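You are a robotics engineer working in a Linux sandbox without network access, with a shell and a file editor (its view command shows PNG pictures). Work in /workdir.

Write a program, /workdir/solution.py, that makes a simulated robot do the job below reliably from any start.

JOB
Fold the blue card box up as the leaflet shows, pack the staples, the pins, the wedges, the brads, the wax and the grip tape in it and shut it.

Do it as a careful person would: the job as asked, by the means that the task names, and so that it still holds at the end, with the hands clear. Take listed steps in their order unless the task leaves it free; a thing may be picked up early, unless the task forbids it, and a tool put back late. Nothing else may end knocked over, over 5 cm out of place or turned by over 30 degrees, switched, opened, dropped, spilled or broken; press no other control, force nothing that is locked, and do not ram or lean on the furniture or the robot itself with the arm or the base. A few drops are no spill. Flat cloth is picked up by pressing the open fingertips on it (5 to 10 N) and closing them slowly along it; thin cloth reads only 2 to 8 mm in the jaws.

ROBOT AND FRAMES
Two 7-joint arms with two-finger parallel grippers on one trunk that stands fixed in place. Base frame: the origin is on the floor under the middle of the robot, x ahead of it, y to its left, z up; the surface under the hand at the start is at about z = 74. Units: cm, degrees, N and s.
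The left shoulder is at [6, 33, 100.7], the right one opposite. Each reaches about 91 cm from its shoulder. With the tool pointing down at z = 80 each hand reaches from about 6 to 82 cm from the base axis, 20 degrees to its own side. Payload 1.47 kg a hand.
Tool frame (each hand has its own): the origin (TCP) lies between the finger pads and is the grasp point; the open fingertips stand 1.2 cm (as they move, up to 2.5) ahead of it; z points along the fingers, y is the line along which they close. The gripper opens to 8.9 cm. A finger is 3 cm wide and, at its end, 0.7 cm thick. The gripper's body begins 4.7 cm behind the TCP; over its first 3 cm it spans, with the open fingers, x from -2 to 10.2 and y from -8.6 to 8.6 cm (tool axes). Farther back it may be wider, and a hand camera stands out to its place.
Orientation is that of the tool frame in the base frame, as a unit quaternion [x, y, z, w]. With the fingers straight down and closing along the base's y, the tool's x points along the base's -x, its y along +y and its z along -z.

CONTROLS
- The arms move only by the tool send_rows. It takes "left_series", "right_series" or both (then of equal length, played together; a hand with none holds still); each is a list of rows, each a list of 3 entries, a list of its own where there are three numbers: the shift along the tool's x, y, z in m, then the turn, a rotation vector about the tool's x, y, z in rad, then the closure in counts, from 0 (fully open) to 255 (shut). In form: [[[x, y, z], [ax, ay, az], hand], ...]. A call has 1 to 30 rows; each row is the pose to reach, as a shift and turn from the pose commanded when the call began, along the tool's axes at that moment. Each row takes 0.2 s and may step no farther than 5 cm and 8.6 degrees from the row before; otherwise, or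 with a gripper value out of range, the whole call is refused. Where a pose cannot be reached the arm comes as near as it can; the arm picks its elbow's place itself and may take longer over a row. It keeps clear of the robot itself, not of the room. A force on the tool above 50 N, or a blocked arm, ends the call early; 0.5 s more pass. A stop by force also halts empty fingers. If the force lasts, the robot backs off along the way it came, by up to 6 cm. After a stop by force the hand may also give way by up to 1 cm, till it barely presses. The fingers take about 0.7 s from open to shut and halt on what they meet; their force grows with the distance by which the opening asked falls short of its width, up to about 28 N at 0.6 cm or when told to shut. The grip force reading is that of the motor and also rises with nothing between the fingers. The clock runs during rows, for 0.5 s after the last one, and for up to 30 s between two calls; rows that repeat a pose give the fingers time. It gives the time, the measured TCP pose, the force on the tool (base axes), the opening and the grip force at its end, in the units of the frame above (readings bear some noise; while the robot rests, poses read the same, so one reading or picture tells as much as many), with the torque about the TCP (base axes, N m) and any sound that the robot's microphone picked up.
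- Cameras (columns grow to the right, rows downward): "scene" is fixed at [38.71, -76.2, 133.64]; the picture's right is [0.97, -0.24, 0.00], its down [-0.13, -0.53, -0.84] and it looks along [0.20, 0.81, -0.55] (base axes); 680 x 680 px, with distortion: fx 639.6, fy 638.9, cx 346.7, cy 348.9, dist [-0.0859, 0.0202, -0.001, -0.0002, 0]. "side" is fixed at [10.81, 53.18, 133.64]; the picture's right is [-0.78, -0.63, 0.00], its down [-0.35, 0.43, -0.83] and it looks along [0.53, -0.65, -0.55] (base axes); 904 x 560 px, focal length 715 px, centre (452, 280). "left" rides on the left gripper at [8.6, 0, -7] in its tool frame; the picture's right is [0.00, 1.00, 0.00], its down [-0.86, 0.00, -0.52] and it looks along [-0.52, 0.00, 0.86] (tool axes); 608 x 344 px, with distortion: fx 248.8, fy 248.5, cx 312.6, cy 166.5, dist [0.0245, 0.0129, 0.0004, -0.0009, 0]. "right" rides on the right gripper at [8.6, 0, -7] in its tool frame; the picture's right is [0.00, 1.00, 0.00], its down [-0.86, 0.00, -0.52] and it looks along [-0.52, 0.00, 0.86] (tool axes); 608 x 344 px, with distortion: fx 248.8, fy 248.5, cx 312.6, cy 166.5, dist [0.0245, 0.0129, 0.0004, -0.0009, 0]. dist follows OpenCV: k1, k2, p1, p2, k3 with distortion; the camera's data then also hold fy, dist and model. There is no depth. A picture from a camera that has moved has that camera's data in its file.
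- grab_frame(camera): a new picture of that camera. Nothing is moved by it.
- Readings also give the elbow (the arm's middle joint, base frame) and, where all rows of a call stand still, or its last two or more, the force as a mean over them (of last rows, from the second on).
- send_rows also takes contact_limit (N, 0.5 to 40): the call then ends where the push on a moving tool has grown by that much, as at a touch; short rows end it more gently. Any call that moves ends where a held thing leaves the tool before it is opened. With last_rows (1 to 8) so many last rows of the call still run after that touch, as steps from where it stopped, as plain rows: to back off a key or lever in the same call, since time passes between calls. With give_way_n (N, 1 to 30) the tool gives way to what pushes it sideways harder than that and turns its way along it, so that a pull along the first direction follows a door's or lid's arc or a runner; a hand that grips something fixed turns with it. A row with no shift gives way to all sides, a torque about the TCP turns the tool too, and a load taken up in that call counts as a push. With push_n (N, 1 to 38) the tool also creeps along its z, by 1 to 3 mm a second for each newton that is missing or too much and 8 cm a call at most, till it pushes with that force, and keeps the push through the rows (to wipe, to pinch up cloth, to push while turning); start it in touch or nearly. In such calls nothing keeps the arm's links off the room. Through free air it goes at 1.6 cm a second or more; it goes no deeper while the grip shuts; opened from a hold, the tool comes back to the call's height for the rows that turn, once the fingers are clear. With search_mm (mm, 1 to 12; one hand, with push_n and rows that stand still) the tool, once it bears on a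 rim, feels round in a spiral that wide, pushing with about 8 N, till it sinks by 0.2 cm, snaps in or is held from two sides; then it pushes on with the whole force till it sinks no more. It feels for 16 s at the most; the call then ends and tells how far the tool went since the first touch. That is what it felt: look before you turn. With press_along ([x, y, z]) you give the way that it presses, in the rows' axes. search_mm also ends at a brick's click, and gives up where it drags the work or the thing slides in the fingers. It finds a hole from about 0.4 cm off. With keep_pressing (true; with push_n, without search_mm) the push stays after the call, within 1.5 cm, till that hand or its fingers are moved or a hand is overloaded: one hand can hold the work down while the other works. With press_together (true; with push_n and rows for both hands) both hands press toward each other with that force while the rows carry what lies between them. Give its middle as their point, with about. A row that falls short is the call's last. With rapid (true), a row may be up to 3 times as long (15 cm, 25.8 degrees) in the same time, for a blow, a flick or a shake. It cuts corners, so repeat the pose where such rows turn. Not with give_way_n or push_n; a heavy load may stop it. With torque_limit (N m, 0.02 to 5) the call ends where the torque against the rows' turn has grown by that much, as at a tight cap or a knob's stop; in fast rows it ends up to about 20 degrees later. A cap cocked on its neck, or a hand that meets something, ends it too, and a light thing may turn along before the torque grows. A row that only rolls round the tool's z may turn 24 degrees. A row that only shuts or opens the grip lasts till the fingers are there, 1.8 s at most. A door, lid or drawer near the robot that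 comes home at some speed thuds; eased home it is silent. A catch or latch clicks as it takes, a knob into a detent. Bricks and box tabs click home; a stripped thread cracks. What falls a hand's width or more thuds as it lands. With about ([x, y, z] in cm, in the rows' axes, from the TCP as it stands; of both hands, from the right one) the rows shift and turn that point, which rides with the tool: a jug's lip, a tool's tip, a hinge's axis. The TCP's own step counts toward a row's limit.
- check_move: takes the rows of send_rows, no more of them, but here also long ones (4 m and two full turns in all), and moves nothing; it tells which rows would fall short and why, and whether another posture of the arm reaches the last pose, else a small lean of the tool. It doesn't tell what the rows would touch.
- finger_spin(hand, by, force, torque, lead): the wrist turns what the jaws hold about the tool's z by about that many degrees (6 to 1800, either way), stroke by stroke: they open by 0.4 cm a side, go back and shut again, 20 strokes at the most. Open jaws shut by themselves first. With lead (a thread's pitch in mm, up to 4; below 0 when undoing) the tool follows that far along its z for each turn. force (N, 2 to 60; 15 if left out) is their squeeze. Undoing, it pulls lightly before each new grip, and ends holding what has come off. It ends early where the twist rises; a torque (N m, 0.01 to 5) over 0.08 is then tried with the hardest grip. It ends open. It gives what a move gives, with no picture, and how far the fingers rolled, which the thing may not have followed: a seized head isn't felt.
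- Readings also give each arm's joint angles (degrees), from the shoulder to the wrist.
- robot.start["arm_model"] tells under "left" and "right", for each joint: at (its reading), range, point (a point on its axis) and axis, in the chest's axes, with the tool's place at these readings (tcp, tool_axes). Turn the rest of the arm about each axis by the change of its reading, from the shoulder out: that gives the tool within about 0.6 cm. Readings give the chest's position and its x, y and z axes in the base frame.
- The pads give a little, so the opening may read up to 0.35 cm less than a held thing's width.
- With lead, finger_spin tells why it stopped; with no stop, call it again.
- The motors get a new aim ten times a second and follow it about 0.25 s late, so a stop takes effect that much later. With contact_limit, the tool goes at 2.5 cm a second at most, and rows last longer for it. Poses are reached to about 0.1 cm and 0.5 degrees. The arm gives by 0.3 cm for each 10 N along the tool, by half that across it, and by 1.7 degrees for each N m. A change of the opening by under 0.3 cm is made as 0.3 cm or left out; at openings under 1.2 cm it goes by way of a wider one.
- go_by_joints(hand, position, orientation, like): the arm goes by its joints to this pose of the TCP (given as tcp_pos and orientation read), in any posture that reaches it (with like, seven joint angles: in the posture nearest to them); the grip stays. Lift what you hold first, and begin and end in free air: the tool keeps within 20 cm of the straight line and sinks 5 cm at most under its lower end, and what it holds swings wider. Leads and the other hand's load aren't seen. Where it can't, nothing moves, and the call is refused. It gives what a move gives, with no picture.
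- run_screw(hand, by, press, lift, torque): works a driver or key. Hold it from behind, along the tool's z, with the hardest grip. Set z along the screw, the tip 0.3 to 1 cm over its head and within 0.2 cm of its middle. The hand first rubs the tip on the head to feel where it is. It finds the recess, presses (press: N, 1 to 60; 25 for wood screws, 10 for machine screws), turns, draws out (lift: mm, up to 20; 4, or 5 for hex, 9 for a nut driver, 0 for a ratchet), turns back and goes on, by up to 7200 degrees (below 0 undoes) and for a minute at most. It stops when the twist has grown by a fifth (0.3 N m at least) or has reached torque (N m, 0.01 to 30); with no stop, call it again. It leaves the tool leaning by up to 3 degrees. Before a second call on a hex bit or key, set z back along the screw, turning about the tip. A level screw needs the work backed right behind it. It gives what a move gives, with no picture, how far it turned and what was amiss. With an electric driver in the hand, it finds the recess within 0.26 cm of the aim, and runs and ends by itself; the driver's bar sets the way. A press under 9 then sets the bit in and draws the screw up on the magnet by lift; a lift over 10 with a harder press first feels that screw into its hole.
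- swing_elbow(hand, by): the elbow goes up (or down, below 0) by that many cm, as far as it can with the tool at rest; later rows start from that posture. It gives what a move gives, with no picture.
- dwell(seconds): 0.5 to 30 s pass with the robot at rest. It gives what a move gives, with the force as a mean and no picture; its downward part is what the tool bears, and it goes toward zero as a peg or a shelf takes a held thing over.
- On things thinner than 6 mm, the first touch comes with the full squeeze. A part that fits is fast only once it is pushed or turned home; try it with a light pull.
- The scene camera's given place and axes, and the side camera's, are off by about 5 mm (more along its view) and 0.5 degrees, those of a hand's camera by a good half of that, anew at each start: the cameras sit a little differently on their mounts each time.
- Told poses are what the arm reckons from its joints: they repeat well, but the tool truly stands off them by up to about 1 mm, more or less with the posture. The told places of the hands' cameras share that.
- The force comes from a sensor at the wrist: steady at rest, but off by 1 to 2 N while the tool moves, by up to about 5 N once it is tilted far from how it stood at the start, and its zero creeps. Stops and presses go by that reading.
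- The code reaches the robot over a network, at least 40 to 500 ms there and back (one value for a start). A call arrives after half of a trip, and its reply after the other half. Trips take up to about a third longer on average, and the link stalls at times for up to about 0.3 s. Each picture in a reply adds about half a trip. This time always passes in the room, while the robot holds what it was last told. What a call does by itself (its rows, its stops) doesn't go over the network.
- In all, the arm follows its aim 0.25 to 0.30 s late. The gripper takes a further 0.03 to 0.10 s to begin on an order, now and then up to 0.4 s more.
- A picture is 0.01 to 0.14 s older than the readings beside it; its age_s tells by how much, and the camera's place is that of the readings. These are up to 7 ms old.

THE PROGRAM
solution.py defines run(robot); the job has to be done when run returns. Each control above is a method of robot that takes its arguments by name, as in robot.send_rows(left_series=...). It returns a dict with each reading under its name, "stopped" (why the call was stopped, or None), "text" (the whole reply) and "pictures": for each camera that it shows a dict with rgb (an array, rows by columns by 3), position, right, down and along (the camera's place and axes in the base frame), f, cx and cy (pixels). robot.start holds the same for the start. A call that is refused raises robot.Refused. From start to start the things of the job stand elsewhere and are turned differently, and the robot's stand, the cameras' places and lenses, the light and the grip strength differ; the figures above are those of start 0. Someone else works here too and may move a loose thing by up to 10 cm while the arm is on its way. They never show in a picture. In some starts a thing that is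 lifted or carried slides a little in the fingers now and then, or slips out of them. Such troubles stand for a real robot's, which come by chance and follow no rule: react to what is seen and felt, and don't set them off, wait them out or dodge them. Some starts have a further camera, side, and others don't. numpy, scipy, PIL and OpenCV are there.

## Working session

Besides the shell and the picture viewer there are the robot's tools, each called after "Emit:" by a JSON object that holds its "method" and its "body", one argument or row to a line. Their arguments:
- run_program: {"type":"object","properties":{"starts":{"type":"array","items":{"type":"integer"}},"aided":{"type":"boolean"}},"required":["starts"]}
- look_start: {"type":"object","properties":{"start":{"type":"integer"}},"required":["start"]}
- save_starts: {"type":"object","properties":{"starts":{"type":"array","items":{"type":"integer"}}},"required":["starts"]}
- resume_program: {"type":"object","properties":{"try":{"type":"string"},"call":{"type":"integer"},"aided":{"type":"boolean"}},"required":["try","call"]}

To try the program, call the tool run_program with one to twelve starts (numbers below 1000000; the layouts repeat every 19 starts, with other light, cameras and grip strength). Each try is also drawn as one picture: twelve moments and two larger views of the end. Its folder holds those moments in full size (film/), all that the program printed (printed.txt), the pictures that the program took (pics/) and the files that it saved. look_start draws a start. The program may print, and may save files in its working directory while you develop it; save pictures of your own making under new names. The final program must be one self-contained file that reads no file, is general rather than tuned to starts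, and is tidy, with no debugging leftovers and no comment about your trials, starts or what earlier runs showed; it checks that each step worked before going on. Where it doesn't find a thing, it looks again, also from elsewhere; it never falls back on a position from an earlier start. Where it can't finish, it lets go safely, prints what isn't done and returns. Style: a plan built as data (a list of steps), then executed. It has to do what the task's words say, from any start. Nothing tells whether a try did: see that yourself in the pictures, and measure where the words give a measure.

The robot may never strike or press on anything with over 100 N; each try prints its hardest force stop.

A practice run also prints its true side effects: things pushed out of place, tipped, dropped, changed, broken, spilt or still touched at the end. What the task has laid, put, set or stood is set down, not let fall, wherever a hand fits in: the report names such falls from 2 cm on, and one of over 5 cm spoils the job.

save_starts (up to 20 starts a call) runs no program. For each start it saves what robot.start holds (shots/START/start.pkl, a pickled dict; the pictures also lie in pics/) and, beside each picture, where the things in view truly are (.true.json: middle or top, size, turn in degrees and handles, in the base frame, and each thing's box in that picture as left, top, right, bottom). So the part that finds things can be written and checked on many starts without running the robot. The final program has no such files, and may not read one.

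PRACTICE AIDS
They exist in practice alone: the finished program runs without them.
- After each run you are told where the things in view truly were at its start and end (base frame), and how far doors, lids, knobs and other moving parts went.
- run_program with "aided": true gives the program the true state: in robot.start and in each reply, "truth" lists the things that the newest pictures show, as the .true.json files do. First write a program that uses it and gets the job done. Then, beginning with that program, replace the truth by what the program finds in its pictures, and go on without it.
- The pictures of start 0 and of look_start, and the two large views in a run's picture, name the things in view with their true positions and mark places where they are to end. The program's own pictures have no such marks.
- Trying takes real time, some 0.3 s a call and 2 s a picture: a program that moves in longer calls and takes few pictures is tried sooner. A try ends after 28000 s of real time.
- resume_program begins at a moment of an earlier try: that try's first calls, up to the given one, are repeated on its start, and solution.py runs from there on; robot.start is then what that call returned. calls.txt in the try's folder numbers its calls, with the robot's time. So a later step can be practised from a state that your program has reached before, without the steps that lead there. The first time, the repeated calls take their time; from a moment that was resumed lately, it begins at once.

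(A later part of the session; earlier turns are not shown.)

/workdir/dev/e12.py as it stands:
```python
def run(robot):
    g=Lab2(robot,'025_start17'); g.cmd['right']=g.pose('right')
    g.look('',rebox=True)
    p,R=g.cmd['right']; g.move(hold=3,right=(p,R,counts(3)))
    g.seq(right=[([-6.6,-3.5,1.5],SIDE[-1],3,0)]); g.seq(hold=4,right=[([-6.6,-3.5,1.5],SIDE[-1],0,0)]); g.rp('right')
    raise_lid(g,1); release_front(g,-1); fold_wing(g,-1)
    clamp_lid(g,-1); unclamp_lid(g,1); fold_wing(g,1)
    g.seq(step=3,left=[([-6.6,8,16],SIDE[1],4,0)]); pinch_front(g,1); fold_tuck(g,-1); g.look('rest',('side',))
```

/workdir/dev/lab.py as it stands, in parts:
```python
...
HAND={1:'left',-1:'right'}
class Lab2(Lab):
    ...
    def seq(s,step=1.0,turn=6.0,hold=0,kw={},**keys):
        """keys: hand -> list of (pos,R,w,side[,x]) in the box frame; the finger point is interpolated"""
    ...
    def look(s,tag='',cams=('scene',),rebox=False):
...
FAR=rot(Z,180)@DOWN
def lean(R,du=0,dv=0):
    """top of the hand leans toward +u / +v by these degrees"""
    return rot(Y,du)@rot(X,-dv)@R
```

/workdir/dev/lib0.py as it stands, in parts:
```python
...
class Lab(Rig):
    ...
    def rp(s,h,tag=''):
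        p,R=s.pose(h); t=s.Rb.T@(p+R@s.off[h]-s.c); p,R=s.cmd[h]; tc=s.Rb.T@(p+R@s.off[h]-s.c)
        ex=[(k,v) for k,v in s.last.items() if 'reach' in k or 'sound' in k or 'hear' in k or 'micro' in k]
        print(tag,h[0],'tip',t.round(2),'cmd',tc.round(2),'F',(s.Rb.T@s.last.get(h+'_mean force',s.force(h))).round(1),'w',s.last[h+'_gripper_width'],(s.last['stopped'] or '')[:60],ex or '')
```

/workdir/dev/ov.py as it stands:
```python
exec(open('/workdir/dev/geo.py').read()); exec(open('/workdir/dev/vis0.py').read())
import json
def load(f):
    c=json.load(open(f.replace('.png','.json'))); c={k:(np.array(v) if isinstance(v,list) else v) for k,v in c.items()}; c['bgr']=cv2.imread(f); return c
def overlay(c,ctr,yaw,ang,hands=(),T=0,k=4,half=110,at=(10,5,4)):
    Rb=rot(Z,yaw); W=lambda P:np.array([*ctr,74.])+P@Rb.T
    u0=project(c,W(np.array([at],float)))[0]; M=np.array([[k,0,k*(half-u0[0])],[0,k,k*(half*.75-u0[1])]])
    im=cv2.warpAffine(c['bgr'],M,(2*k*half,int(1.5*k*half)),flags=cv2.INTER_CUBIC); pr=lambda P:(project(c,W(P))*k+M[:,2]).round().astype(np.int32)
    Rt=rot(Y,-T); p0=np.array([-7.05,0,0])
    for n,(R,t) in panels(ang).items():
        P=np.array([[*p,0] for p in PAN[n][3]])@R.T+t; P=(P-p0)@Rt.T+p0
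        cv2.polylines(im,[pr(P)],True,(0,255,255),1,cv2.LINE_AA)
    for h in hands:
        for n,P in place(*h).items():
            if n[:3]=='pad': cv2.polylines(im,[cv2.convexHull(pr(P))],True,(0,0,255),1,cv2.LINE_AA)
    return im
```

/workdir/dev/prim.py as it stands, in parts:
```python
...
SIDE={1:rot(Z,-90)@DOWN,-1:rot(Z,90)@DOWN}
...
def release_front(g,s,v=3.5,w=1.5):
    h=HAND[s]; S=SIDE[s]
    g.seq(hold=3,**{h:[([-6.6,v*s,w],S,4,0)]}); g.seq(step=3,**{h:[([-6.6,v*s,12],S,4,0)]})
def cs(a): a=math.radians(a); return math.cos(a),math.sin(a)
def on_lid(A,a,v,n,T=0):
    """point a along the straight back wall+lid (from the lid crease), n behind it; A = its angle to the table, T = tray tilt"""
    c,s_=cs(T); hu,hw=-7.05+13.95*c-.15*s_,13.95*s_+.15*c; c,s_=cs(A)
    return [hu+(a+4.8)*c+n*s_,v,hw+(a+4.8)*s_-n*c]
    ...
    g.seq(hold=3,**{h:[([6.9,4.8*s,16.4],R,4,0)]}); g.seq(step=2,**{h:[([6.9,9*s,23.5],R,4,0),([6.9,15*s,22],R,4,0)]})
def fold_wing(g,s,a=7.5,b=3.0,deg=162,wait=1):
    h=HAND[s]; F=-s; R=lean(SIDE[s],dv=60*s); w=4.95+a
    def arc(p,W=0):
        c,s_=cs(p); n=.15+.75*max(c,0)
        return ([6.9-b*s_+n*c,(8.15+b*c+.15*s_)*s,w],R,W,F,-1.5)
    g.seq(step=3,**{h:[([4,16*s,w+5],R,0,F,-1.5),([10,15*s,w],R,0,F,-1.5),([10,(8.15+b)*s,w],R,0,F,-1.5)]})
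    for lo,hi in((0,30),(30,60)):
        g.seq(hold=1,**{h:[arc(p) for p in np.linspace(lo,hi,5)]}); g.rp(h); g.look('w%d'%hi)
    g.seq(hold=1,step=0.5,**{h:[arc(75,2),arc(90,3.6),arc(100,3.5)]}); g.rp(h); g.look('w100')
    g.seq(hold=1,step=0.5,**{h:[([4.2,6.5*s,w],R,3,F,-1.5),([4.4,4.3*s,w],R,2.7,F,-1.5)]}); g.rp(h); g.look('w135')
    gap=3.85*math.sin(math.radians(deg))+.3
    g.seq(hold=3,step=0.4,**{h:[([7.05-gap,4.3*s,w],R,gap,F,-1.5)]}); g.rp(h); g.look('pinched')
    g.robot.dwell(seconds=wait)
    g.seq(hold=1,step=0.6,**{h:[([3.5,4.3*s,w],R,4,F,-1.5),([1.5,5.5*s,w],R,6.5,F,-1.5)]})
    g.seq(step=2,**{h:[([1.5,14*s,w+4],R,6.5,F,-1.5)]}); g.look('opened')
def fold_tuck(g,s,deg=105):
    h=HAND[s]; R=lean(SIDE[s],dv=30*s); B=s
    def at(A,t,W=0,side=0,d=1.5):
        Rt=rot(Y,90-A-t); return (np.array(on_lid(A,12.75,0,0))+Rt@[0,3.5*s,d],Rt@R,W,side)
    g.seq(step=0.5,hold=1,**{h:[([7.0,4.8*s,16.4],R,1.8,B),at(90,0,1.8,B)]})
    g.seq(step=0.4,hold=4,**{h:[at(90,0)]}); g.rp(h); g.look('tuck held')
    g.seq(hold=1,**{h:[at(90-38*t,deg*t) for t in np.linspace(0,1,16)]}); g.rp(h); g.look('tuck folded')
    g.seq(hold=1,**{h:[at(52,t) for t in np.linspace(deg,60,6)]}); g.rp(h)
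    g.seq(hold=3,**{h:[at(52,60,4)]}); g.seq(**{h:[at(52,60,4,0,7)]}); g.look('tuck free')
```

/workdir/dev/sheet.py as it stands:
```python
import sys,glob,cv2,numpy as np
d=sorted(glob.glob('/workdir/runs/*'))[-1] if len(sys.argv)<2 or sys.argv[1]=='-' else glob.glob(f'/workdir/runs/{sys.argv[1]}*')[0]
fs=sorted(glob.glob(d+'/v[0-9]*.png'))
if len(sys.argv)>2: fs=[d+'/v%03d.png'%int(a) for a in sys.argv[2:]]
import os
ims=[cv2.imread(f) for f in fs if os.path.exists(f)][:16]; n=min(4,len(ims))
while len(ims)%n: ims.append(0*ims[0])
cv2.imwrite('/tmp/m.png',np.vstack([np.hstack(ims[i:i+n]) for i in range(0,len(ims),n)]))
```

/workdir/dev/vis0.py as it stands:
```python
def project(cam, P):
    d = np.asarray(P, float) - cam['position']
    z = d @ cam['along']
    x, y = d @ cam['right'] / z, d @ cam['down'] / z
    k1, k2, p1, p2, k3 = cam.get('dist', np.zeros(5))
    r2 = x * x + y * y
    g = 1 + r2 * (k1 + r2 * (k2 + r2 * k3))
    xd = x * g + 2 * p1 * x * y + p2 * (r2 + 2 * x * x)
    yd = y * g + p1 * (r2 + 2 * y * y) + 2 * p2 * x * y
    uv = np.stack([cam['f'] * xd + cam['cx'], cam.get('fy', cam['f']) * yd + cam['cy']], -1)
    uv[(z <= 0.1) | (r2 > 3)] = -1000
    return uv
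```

Emit:
{"method": "resume_program", "body": {
  "try": "025_start17",
  "call": 133,
  "aided": true
}}

```text
start 17: the program ran to its end; ended at 401 s after 63 calls; force stops 0; side effects: spares box front is still touched; spares box inner is still touched; picture: runs/028_start17/film.png
truly, at the start (base frame, cm): blue card box middle [43.6, 0.2, 74.1], turned -88.0 degrees; staples middle [39.2, 21.8, 74.9], turned -104.0 degrees; blue card box inside top [43.8, 0.2, 74.3], turned -88.0 degrees; pins middle [71.4, -16.6, 74.9], turned -67.0 degrees; wedges middle [31.6, 24.2, 74.9], turned -45.0 degrees; brads middle [56.2, -18.8, 74.9], turned 31.0 degrees; wax middle [47.7, -22.3, 74.9], turned -1.0 degrees; grip tape middle [46.8, 25.9, 74.9], turned -151.0 degrees; blue card box left back ear middle [52.5, 11.5, 74.1], turned to 0.0 degrees (shut 90.0, open 0.0); blue card box left lid wing middle [61.7, 10.8, 74.1], turned to 0.0 degrees (shut 90.0, open 0.0); blue card box right side middle [44.0, -10.9, 74.1], turned to 0.0 degrees (shut 90.0, open 0.0); blue card box left side middle [43.3, 11.3, 74.1], turned to 0.0 degrees (shut 90.0, open 0.0); blue card box right front ear middle [34.5, -11.2, 74.1], turned to -0.0 degrees (shut 90.0, open 0.0); blue card box right back ear middle [53.2, -10.6, 74.1], turned to 0.0 degrees (shut 90.0, open 0.0); blue card box lid middle [61.7, 0.8, 74.1], turned to -0.0 degrees (shut 90.0, open 0.0); blue card box back wall middle [52.9, 0.5, 74.1], turned to -0.0 degrees (shut 90.0, open 0.0)
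truly, at the end (base frame, cm): blue card box middle [45.6, 0.4, 74.2], turned -88.0 degrees; staples middle [39.2, 21.8, 74.9], turned -104.0 degrees; blue card box inside top [45.8, 0.4, 74.4], turned -88.0 degrees; pins middle [71.4, -16.6, 74.9], turned -67.0 degrees; wedges middle [31.6, 24.2, 74.9], turned -45.0 degrees; brads middle [56.2, -18.8, 74.9], turned 31.0 degrees; wax middle [47.7, -22.3, 74.9], turned -1.0 degrees; grip tape middle [46.8, 25.9, 74.9], turned -151.0 degrees; blue card box left front ear middle [38.9, 5.9, 76.7], turned to 89.6 degrees (shut 90.0, open 0.0); blue card box inner wall middle [39.4, 0.2, 76.7], turned to 92.0 degrees (shut 90.0, open 0.0); blue card box front wall middle [38.7, 0.2, 76.7], turned to 89.5 degrees (shut 90.0, open 0.0); blue card box wall top middle [39.1, 0.2, 79.1], turned to 88.6 degrees (shut 90.0, open 0.0); blue card box left side middle [45.4, 9.1, 76.6], turned to 89.2 degrees (shut 90.0, open 0.0); blue card box lid flap middle [65.5, 1.0, 87.8], turned to 53.8 degrees (shut 90.0, open 0.0); blue card box left back ear middle [52.0, 6.6, 76.6], turned to 90.3 degrees (shut 90.0, open 0.0); blue card box right lid wing middle [60.2, -7.3, 83.2], turned to 91.4 degrees (shut 90.0, open 0.0)
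truly, parts that move: blue card box left back ear turns from 90 (shut) to 0 (open) degrees: 0 at the start, 0 to 90.8 on the way, 90.3 at the end; blue card box left lid wing turns from 90 (shut) to 0 (open) degrees: 0 at the start, 0 to 77.6 on the way, 43.4 at the end; blue card box right side turns from 90 (shut) to 0 (open) degrees: 0 at the start, 0 to 89.8 on the way, 89.7 at the end; blue card box left side turns from 90 (shut) to 0 (open) degrees: 0 at the start, 0 to 89.3 on the way, 89.2 at the end; blue card box right front ear turns from 90 (shut) to 0 (open) degrees: -0 at the start, -0 to 90 on the way, 89.6 at the end; blue card box right back ear turns from 90 (shut) to 0 (open) degrees: 0 at the start, 0 to 89.1 on the way, 88.9 at the end; blue card box lid turns from 90 (shut) to 0 (open) degrees: -0 at the start, -0 to 9.1 on the way, 4.7 at the end; blue card box back wall turns from 90 (shut) to 0 (open) degrees: -0 at the start, -0 to 82.8 on the way, 80 at the end
([-0.1,  0.1]), 0, 1)
 l tip [ 7.07  4.86 16.29] cmd [ 7.   4.8 16.4] F [ 0.7  0.6 -0.1] w 2.88  
 l tip [ 6.98  4.88 16.29] cmd [ 6.9  4.8 16.4] F [0.5 0.2 0. ] w 0.28  
[5] clamp t=320 llw=1 l=4 (array([-0.1,  0.1]), 0, 0)
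 r tip [  6.26 -11.    12.47] cmd [  6.09 -10.82  12.45] F [ 4.5 -2.9 -0.6] w 0.0  
[6] w30 t=330 bw=81 llw=1 l=7 lf=2 rlw=11 (array([-1.3,  0.3]), -2, 1)
 r tip [  4.7  -10.16  12.43] cmd [ 4.56 -9.78 12.45] F [ 3.4 -4.7 -0.1] w 0.0  
[7] w60 t=332 bw=80 llw=1 l=7 lf=2 rlw=40 (array([-1.5,  0.7]), -2, 0)
 r tip [ 3.87 -8.03 12.38] cmd [ 3.92 -7.78 12.45] F [ 1.  -4.7 -0.4] w 3.64  
[8] w100 t=334 bw=80 llw=1 l=9 lf=1 rlw=83 (array([-0.9,  0.5]), -1, 1)
 r tip [ 4.38 -4.38 12.47] cmd [ 4.4  -4.3  12.45] F [ 0.6 -2.9  0.7] w 2.76  
[9] w135 t=337 bw=81 llw=1 l=9 rlw=141 (array([-0.8,  0.3]), 0, 1)
 r tip [ 5.55 -4.18 12.5 ] cmd [ 5.56 -4.3  12.45] F [-0.1  1.5  2.3] w 1.55  
[10] pinched t=339 bw=80 llw=1 l=9 rlw=162 (array([-0.8,  0. ]), 0, 0)
[11] opened t=346 bw=81 llw=1 l=8 rlw=91 (array([-0.8,  0.1]), 0, 1)
 r tip [ 6.9  -4.78 16.41] cmd [ 6.9 -4.8 16.4] F [1.3 0.3 0.9] w 0.32  
 l tip [ 6.42 11.09 12.36] cmd [ 6.09 10.82 12.45] F [ 3.5  2.1 -0.7] w 0.0  
[12] w30 t=360 bw=80 llw=8 l=7 lf=2 rlw=91 (array([-1.4, -0.3]), 2, 1)
 l tip [ 4.94 10.19 12.29] cmd [ 4.56  9.78 12.45] F [ 3.4  5.5 -0.7] w 0.0  
[13] w60 t=363 bw=80 llw=35 l=7 lf=3 rlw=91 (array([-1.6, -0.6]), 2, 1)
 l tip [ 4.08  8.11 12.28] cmd [ 3.92  7.78 12.45] F [ 0.6  5.9 -0.8] w 3.68  
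[14] w100 t=366 bw=79 llw=54 l=9 lf=2 rlw=91 (array([-1. , -0.6]), 1, 1)
 l tip [ 4.85  5.1  12.14] cmd [ 4.4   4.3  12.45] F [ 1.1 12.1 -0.1] w 3.12  
[15] w135 t=368 bw=80 llw=74 l=8 lf=2 rlw=91 (array([-0.8, -1.2]), 0, 1)
 l tip [ 5.82  4.98 12.17] cmd [ 5.56  4.3  12.45] F [-0.5 12.2 -0.2] w 3.16  
[16] pinched t=371 bw=79 llw=76 l=9 lf=1 rlw=91 (array([-0.5, -1.1]), 0, 1)
[17] opened t=377 bw=80 llw=43 l=8 lf=1 rlw=91 (array([-0.9, -0.1]), 0, 1)
 l tip [-6.57  3.58  1.39] cmd [-6.6  3.5  1.5] F [-1.7  1.3 -0. ] w 0.92  
 r tip [ 6.9  -3.51 19.22] cmd [ 6.9 -3.5 19.2] F [ 0.9 -0.   0.9] w 0.28  
[18] tuck held t=389 lf=-2 rlw=91 (array([-0. , -0.1]), 0, 1)
 r tip [16.36 -3.49 14.67] cmd [16.32 -3.5  14.57] F [ 1.9 -1.   2.2] w 0.28  
[19] tuck folded t=393 l=5 lf=103 rlw=91 (array([-0. , -0.1]), 0, 0)
 r tip [17.12 -3.52 15.39] cmd [17.14 -3.5  15.37] F [ 0.5 -0.8  0.5] w 0.32  
[20] tuck free t=400 lf=54 (array([-0. , -0.1]), 0, 0)
[21] rest t=400 lf=54 (array([-0. , -0.1]), 0, 0)
```

```bash
cd /workdir/dev; python3 - <<'E'
exec(open('ov.py').read())
import glob
fs=sorted(glob.glob('/workdir/runs/028_start17/pics/*scene.png'))
ims=[]
for i,at in ((7,(6,-8,12)),(8,(6,-8,12)),(9,(6,-8,12)),(13,(6,6,12)),(14,(6,6,12)),(15,(6,6,12))):
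    c=load(fs[i]); u0=project(c,np.array([[45.6+at[0],.5+at[1],74+at[2]]]))[0].astype(int)
    ims.append(cv2.resize(c['bgr'][u0[1]-70:u0[1]+70,u0[0]-75:u0[0]+75],None,fx=3.5,fy=3.5,interpolation=cv2.INTER_CUBIC))
cv2.imwrite('/tmp/m.png',np.vstack([np.hstack(ims[:3]),np.hstack(ims[3:])]))
E
```

```text
(no output)
```

View /tmp/m.png

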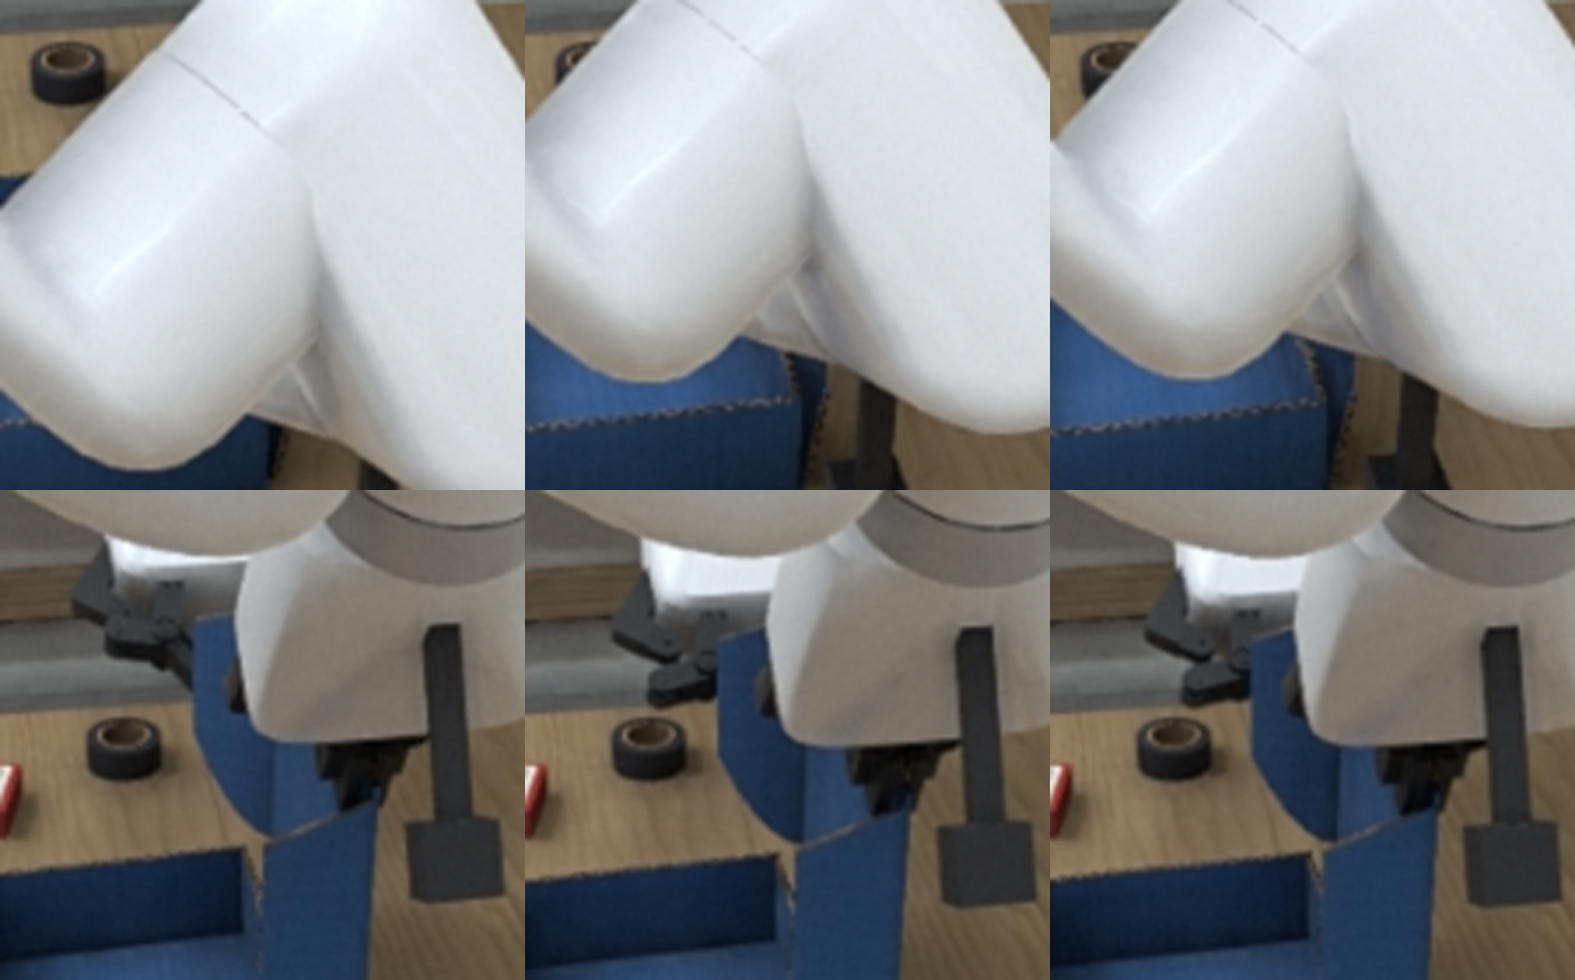

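```bash
cd /workdir/dev; python3 - <<'E'
s=open('prim.py').read()
a=s.index('def fold_wing'); b=s.index('def fold_tuck')
s=s[:a]+'''def fold_wing(g,s,a=7.5,b=3.0,deg=162,wait=1):
    h=HAND[s]; F=-s; R=lean(SIDE[s],dv=60*s); w=4.95+a
    def arc(p):
        c,s_=cs(p); n=.15+.7*abs(c)+0.7; r=b+np.interp(p,[80,110],[0,.5]); n-=1.4
        n=.15+.7*abs(c)-0.6
        return ([6.9-r*s_+n*c,(8.15+r*c+n*s_)*s,w],R,0,0,-1.5)
    at=lambda u,v,W,dw=0:([u,v*s,w+dw],R,W,F,-1.5)
    g.seq(step=3,**{h:[at(4,16,0,5),at(10,15,0),at(10,8.15+b,0)]})
    for lo,hi in((0,45),(45,90),(90,135)):
        g.seq(hold=1,**{h:[arc(p) for p in np.linspace(lo,hi,6)]}); g.rp(h); g.look('w%d'%hi)
    g.seq(**{h:[arc(p) for p in (110,90,70)]+[at(4,11.5,0),at(4.1,11.5,3.6)]},hold=2); g.look('first')
    g.seq(hold=1,step=0.5,**{h:[at(4.1,7.5,3.6),at(4.2,6.5,3.1),at(4.4,4.3,2.7)]}); g.rp(h); g.look('w135')
    gap=3.85*math.sin(math.radians(deg))+.3
    g.seq(hold=3,step=0.4,**{h:[at(7.05-gap,4.3,gap)]}); g.rp(h); g.look('pinched')
    g.robot.dwell(seconds=wait)
    g.seq(hold=1,step=0.6,**{h:[at(3.5,4.3,4),at(1.5,5.5,6.5)]})
    g.seq(step=2,**{h:[at(1.5,14,6.5,4)]}); g.look('opened')
'''+s[b:]+'''
def lidpt(th,x,y):
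    """th: forward lean of the lid; x along it from its hinge, y toward the inside"""
    c,s_=cs(th); return np.array([6.9-x*s_-y*c,4.95+x*c-y*s_])
def shut(g,s,v=2.0,aK=10.3):
    """hand s works the lid"""
    h,o=HAND[s],HAND[-s]; S=SIDE[s]; B=s; v=-s*v; RA=lean(FAR,dv=-55*s); va=-6*s
    g.seq(step=3,**{o:[([-10,va-6*s,12],RA,0,0),([-10,va,3.5],RA,0,0)],h:[([20,v,22],S,7.5,B)]})
    g.seq(step=0.5,**{o:[([-8.6,va,3.5],RA,0,0)]}); g.rp(o)
    def corner(A): p=on_lid(A,12.75,v,0); return ([p[0]+.15,v,p[2]-(12.75-aK)],S,7.5,B)
    g.seq(step=1.5,hold=1,**{h:[corner(40)]}); g.look('around')
    g.seq(hold=1,**{h:[corner(A) for A in np.linspace(40,90,11)]}); g.rp(h); g.look('up')
    def sweep(th,W=7.5): p=lidpt(th,aK,-.15); return ([p[0],v,p[1]],S,W,B)
    g.seq(hold=1,**{h:[sweep(t) for t in np.linspace(0,30,7)]}); g.rp(h); g.rp(o); g.look('30')
    g.seq(hold=1,**{h:[sweep(t) for t in np.linspace(30,55,6)]}); g.rp(h); g.look('55')
    g.seq(step=3,**{o:[([-10,va,3.5],RA,0,0),([-10,-13*s,6],RA,0,0),([10.5,-13*s,6],RA,0,0),([10.5,va,3.5],RA,0,0)]})
    g.seq(step=0.5,**{o:[([8.75,va,3.5],RA,0,0)]}); g.rp(o)
    def cage(th,phi,d=2.4,n=.15):
        c,s_=cs(phi); K=lidpt(th,aK,-.15); F=lidpt(th,12.75+d*c+n*s_,d*s_-n*c); D=K-F
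        return ([K[0],v,K[1]],lean(S,du=-math.degrees(math.atan2(D[1],D[0]))),np.linalg.norm(D),B)
    g.seq(hold=1,step=0.5,**{h:[cage(57,45)]}); g.look('over')
    g.seq(hold=1,step=0.5,**{h:[cage(57+.2*(p-45),p) for p in np.linspace(45,102,9)]}); g.rp(h); g.rp(o); g.look('in')
    g.seq(hold=1,step=0.3,**{h:[cage(t,100) for t in (71,74,77)]}); g.rp(h); g.look('entered')
    k=cage(77,100); g.seq(hold=1,step=0.5,**{h:[(k[0],lean(S,du=-5),5.5,B)]}); g.rp(h); g.look('F off')
    g.seq(hold=1,step=0.3,**{h:[(sweep(t)[0],lean(S,du=-5),5.5,B) for t in (80,84,87)]}); g.rp(h); g.look('down')
    g.seq(step=1,**{h:[([-3.4,v,8],S,5.5,B),([-4,0,8],S,0,0)]},hold=2); g.look('free')
    for w in (5.2,4.9,4.6): g.seq(hold=1,step=0.3,**{h:[([-4,0,w],S,0,0)]}); g.rp(h); g.look('press')
    g.seq(step=2,**{h:[([-4,0,14],S,0,0)],o:[([11,va,3.5],RA,0,0),([11,-14*s,12],RA,0,0)]}); g.look('shut')
    g.robot.dwell(seconds=10); g.look('later',('scene','side'))
'''
open('prim.py','w').write(s)
s=open('e12.py').read()
s+='''    release_front(g,1); g.look('free',rebox=True); shut(g,-1)
'''
open('e12.py','w').write(s)
E
bash mk e12.py
```

```text
(no output)
```

Emit:
{"method": "resume_program", "body": {
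  "try": "025_start17",
  "call": 133,
  "aided": true
}}

```text
start 17: the program ran to its end; ended at 479 s after 106 calls; force stops 0; side effects: spares box flap is still touched; picture: runs/029_start17/film.png
truly, at the start (base frame, cm): blue card box middle [43.6, 0.2, 74.1], turned -88.0 degrees; staples middle [39.2, 21.8, 74.9], turned -104.0 degrees; blue card box inside top [43.8, 0.2, 74.3], turned -88.0 degrees; pins middle [71.4, -16.6, 74.9], turned -67.0 degrees; wedges middle [31.6, 24.2, 74.9], turned -45.0 degrees; brads middle [56.2, -18.8, 74.9], turned 31.0 degrees; wax middle [47.7, -22.3, 74.9], turned -1.0 degrees; grip tape middle [46.8, 25.9, 74.9], turned -151.0 degrees; blue card box left back ear middle [52.5, 11.5, 74.1], turned to 0.0 degrees (shut 90.0, open 0.0); blue card box left lid wing middle [61.7, 10.8, 74.1], turned to 0.0 degrees (shut 90.0, open 0.0); blue card box right side middle [44.0, -10.9, 74.1], turned to 0.0 degrees (shut 90.0, open 0.0); blue card box left side middle [43.3, 11.3, 74.1], turned to 0.0 degrees (shut 90.0, open 0.0); blue card box right front ear middle [34.5, -11.2, 74.1], turned to -0.0 degrees (shut 90.0, open 0.0); blue card box right back ear middle [53.2, -10.6, 74.1], turned to 0.0 degrees (shut 90.0, open 0.0); blue card box lid middle [61.7, 0.8, 74.1], turned to -0.0 degrees (shut 90.0, open 0.0); blue card box back wall middle [52.9, 0.5, 74.1], turned to -0.0 degrees (shut 90.0, open 0.0)
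truly, at the end (base frame, cm): blue card box middle [45.8, -1.8, 74.1], turned -89.0 degrees; staples middle [39.2, 21.8, 74.9], turned -104.0 degrees; blue card box inside top [45.9, -1.8, 74.3], turned -89.0 degrees; pins middle [71.4, -16.6, 74.9], turned -67.0 degrees; wedges middle [31.6, 24.2, 74.9], turned -45.0 degrees; brads middle [56.2, -18.8, 74.9], turned 31.0 degrees; wax middle [47.7, -22.3, 74.9], turned -1.0 degrees; grip tape middle [46.8, 25.9, 74.9], turned -151.0 degrees; blue card box lid flap middle [41.7, -1.9, 86.3], turned to -67.9 degrees (shut 90.0, open 0.0); blue card box lid middle [47.3, -1.8, 81.7], turned to 70.4 degrees (shut 90.0, open 0.0); blue card box wall top middle [39.1, -1.9, 79.0], turned to 88.0 degrees (shut 90.0, open 0.0); blue card box left lid wing middle [46.1, 6.4, 80.2], turned to 89.0 degrees (shut 90.0, open 0.0); blue card box inner wall middle [39.5, -1.9, 76.6], turned to 91.1 degrees (shut 90.0, open 0.0); blue card box front wall middle [38.8, -1.9, 76.6], turned to 89.4 degrees (shut 90.0, open 0.0); blue card box left front ear middle [39.1, 3.8, 76.6], turned to 89.6 degrees (shut 90.0, open 0.0); blue card box right lid wing middle [46.5, -10.0, 80.2], turned to 89.6 degrees (shut 90.0, open 0.0)
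truly, parts that move: blue card box left back ear turns from 90 (shut) to 0 (open) degrees: 0 at the start, 0 to 90.9 on the way, 90.9 at the end; blue card box left lid wing turns from 90 (shut) to 0 (open) degrees: 0 at the start, 0 to 161.5 on the way, 89 at the end; blue card box right side turns from 90 (shut) to 0 (open) degrees: 0 at the start, 0 to 89.8 on the way, 89.7 at the end; blue card box left side turns from 90 (shut) to 0 (open) degrees: 0 at the start, 0 to 89.3 on the way, 89.2 at the end; blue card box right front ear turns from 90 (shut) to 0 (open) degrees: -0 at the start, -0 to 90 on the way, 89.6 at the end; blue card box right back ear turns from 90 (shut) to 0 (open) degrees: 0 at the start, 0 to 89.1 on the way, 88.9 at the end; blue card box lid turns from 90 (shut) to 0 (open) degrees: -0 at the start, -0 to 95.6 on the way, 70.4 at the end; blue card box back wall turns from 90 (shut) to 0 (open) degrees: -0 at the start, -0 to 90.5 on the way, 85.5 at the end
([0., 0.]), 0, 0)
 r tip [17.15 -3.51 15.37] cmd [17.14 -3.5  15.37] F [ 1.  -0.2  1. ] w 0.28  
[22] tuck free t=412 lf=54 (array([0., 0.]), 0, 0)
[23] rest t=412 lf=54 (array([0., 0.]), 0, 0)
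[24] free t=416 lf=54 rlw=91 (array([0., 0.]), 0, 0)
 l tip [-8.55  6.07  3.43] cmd [-8.6  6.   3.5] F [-0.1  0.3 -0.3] w 0.0  
[25] around t=425 llw=91 lf=60 (array([0., 0.]), 0, 0)
 r tip [ 6.98  1.97 15.24] cmd [ 7.05  2.   15.25] F [0.9 0.1 1. ] w 7.52  
[26] up t=431 llw=91 l=6 lf=45 (array([-0. , -0.1]), -1, 0)
 r tip [ 1.89  1.96 13.98] cmd [ 1.88  2.   13.95] F [1.5 0.1 1.4] w 7.52  
 l tip [-8.56  6.07  3.44] cmd [-8.6  6.   3.5] F [-1.2  0.5  0.1] w 0.0  
[27] 30 t=433 llw=91 l=28 lf=45 (array([-0.1, -0.1]), -1, 0)
 r tip [-1.43  2.02 11.03] cmd [-1.45  2.   10.98] F [1.  0.1 1.1] w 7.52  
[28] 55 t=436 llw=91 l=53 lf=46 (array([-0.1, -0.2]), -1, 0)
 l tip [8.78 6.09 3.35] cmd [8.75 6.   3.5 ] F [ 0.3  0.2 -0.3] w 0.0  
[29] over t=443 bw=82 llw=91 l=54 lf=46 (array([-0.8, -0.1]), 0, 0)
 r tip [-2.28  2.14  9.45] cmd [-2.62  2.    8.88] F [ 0.3 -1.1  9.3] w 5.12  
 l tip [8.78 6.06 3.37] cmd [8.75 6.   3.5 ] F [ 0.3 -0.  -0.1] w 0.0  
[30] in t=446 bw=83 llw=91 l=65 lf=88 (array([-0.8, -0.1]), 0, 0)
 r tip [-2.84  2.22  8.06] cmd [-3.1   2.    7.41] F [0.3 0.7 8.6] w 5.17  
[31] entered t=449 bw=86 l=72 lf=87 (array([-0.6,  0. ]), 0, 0)
 r tip [-3.29  2.04  7.5 ] cmd [-3.1   2.    7.41] F [-4.7 -0.9  3.7] w 5.64  
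[32] F off t=452 llw=90 l=81 lf=14 (array([ 0.3, -0.1]), 1, 0)
 r tip [-3.65  1.97  5.64] cmd [-3.38  2.    5.64] F [-4.1 -0.8  1.9] w 5.47  
[33] down t=455 llw=90 l=90 lf=-3 (array([ 0.5, -0. ]), 1, 0)
   !! 457.9 [('stopped in row 8 (right hand)', 'the held thing left the tool; the commanded pose is now the measured one')] stopped in row 8 (right hand): the held thing left the tool; the commanded pose is now the measured one
[34] free t=459 llw=89 l=94 lf=-102 (array([ 0.7, -1.6]), 4, 0)
 r tip [-3.13  0.33  6.52] cmd [-4.  -0.   5.2] F [ 3.8  0.1 20. ] w 0.71  
[35] press t=462 llw=89 l=96 lf=-138 (array([ 0. , -1.8]), 1, 0)
 r tip [-3.07  0.35  6.39] cmd [-4.  -0.   4.9] F [ 3.3 -0.9 23.7] w 0.71  
[36] press t=464 llw=89 l=95 lf=-140 (array([ 0. , -1.8]), 1, 0)
 r tip [-3.09  0.36  6.39] cmd [-4.  -0.   4.6] F [-0.1 -3.1 30. ] w 0.71  
[37] press t=465 llw=89 l=95 lf=-140 (array([ 0. , -1.8]), 1, 0)
[38] shut t=468 llw=89 l=70 lf=-68 rlw=90 (array([ 0. , -2.3]), -1, 0)
[40] later t=468 llw=89 l=70 lf=-68 rlw=90 (array([ 0.1, -2.3]), -1, 0)
```

```bash
cd /workdir/dev; head -42 ../runs/029_start17/printed.txt | tail -34 | cut -c1-130; python3 sheet.py - 25 26 27 28 29 30 31 32 33 34 38 40
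```

```text
[4] 90 t=314 llw=4 (array([-0.1,  0.1]), 0, 1)
 l tip [ 7.12  4.85 16.3 ] cmd [ 7.   4.8 16.4] F [0.7 1.  0.1] w 2.88  
 l tip [ 7.    4.89 16.32] cmd [ 6.9  4.8 16.4] F [0.6 0.1 0. ] w 0.28  
[5] clamp t=320 llw=1 l=4 (array([0. , 0.1]), 0, 1)
 r tip [  5.05 -10.67  12.45] cmd [  4.81 -10.3   12.45] F [ 5.  -4.4 -0.7] w 0.0  
[6] w45 t=330 bw=80 llw=1 l=7 lf=2 rlw=26 (array([-1.7,  0.6]), -3, 1)
 r tip [ 3.89 -8.06 12.43] cmd [ 3.73 -7.7  12.45] F [ 3.1 -5.2  0.5] w 0.0  
[7] w90 t=332 bw=79 llw=1 l=8 lf=2 rlw=88 (array([-1.4,  0.6]), -2, 1)
 r tip [ 4.4  -5.99 12.38] cmd [ 4.39 -5.71 12.45] F [-0.1 -5.   0.9] w 0.0  
[8] w135 t=335 bw=80 llw=1 l=9 lf=1 rlw=132 (array([-0.8,  0.6]), 0, 1)
[9] first t=338 bw=81 llw=1 l=8 rlw=68 (array([-0.8,  0.1]), 0, 1)
 r tip [ 4.37 -4.4  12.42] cmd [ 4.4  -4.3  12.45] F [ 0.5 -2.3  0.4] w 2.8  
[10] w135 t=343 bw=81 llw=1 l=8 rlw=140 (array([-0.7,  0.2]), 0, 1)
 r tip [ 5.56 -4.21 12.49] cmd [ 5.56 -4.3  12.45] F [0.2 1.4 1. ] w 1.53  
[11] pinched t=345 bw=80 llw=1 l=8 rlw=162 (array([-0.8,  0. ]), 0, 1)
[12] opened t=351 bw=81 llw=1 l=8 rlw=91 (array([-0.7,  0.1]), 0, 1)
 r tip [ 6.89 -4.8  16.38] cmd [ 6.9 -4.8 16.4] F [1.2 0.1 0.8] w 0.32  
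 l tip [ 5.25 10.74 12.38] cmd [ 4.81 10.3  12.45] F [ 3.9  4.3 -0.9] w 0.0  
[13] w45 t=366 bw=80 llw=23 l=7 lf=3 rlw=91 (array([-1.7, -0.5]), 2, 1)
 l tip [ 4.01  8.08 12.39] cmd [ 3.73  7.7  12.45] F [ 1.1  4.7 -0.1] w 0.0  
[14] w90 t=369 bw=79 llw=86 l=9 lf=2 rlw=91 (array([-1.2, -0.6]), 1, 1)
 l tip [ 4.51  6.03 12.36] cmd [ 4.39  5.71 12.45] F [-0.6  5.2  0.2] w 0.0  
[15] w135 t=371 bw=80 llw=131 l=9 lf=1 rlw=91 (array([-0.7, -0.6]), 0, 1)
[16] first t=375 bw=80 llw=68 l=8 rlw=91 (array([-0.8,  0. ]), 0, 1)
 l tip [ 4.36  4.37 12.31] cmd [ 4.4   4.3  12.45] F [-1.6  1.8 -0.5] w 2.76  
[17] w135 t=380 bw=80 llw=141 l=8 rlw=91 (array([-0.7, -0.1]), 0, 1)
 l tip [ 5.54  4.23 12.35] cmd [ 5.56  4.3  12.45] F [-0.9 -2.1  0. ] w 1.55  
[18] pinched t=382 bw=81 llw=161 l=8 rlw=91 (array([-0.8,  0.2]), 0, 1)
[19] opened t=388 bw=81 llw=91 l=8 rlw=91 (array([-0.8,  0. ]), 0, 1)
 l tip [-6.52  3.57  1.37] cmd [-6.6  3.5  1.5] F [-1.8  1.2 -0. ] w 0.97  
 r tip [ 6.91 -3.53 19.23] cmd [ 6.9 -3.5 19.2] F [0.9 0.1 0.8] w 0.32  
[20] tuck held t=401 lf=-1 rlw=91 (array([0., 0.]), 0, 1)
 r tip [16.37 -3.53 14.66] cmd [16.32 -3.5  14.57] F [1.8 0.  2.2] w 0.28  
[21] tuck folded t=405 l=5 lf=103 rlw=91 (array([0., 0.]), 0, 0)
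```

View /tmp/m.png

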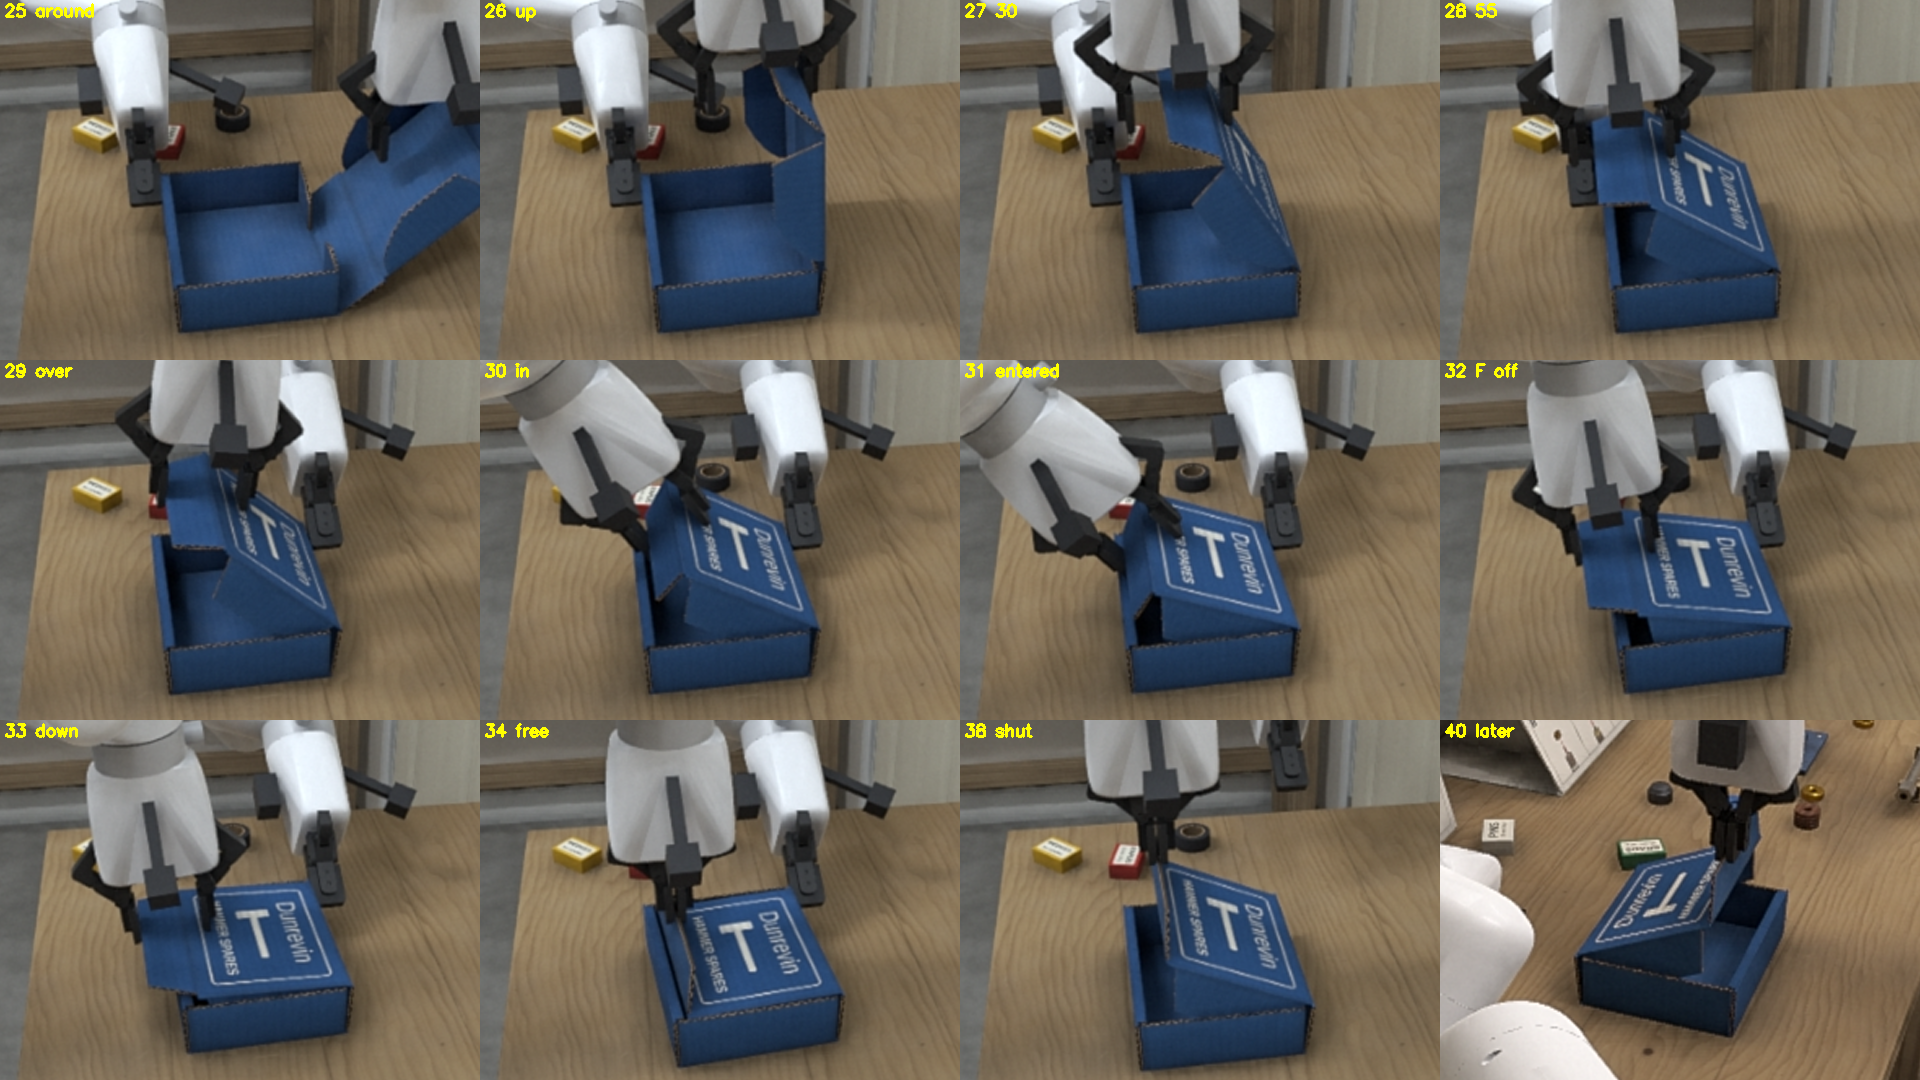

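```bash
cd /workdir/dev; python3 - <<'E'
exec(open('ov.py').read())
import glob
fs=sorted(glob.glob('/workdir/runs/029_start17/pics/*png'))
print(len(fs))
A=dict(s=90,fe=90,be=90,fw=90,wt=90,iw=90,w=91)
S=SIDE[-1]
ims=[overlay(load(fs[27]),(45.5,.3),1,{**A,'bw':90,'lid':53,'tuck':46},[([-1.43,2,11.03],S,7.5,-1)],k=5,half=80,at=(0,0,8)),
overlay(load(fs[28]),(44.8,.4),2,{**A,'bw':82,'lid':54,'tuck':46},[([-1.66,2,10.69],lean(S,du=9),4.5,-1)],k=5,half=80,at=(0,0,8)),
overlay(load(fs[29]),(44.8,.4),2,{**A,'bw':83,'lid':65,'tuck':88},[([-2.28,2.14,9.45],lean(S,du=-30),3.2,-1)],k=5,half=80,at=(0,0,8)),
overlay(load(fs[30]),(45,.5),2,{**A,'bw':86,'lid':72,'tuck':87},[([-2.84,2.22,8.06],lean(S,du=-37),3.2,-1)],k=5,half=80,at=(0,0,8))]
cv2.imwrite('/tmp/m.png',np.vstack([np.hstack(ims[:2]),np.hstack(ims[2:])]))
E
```

```text
40
```

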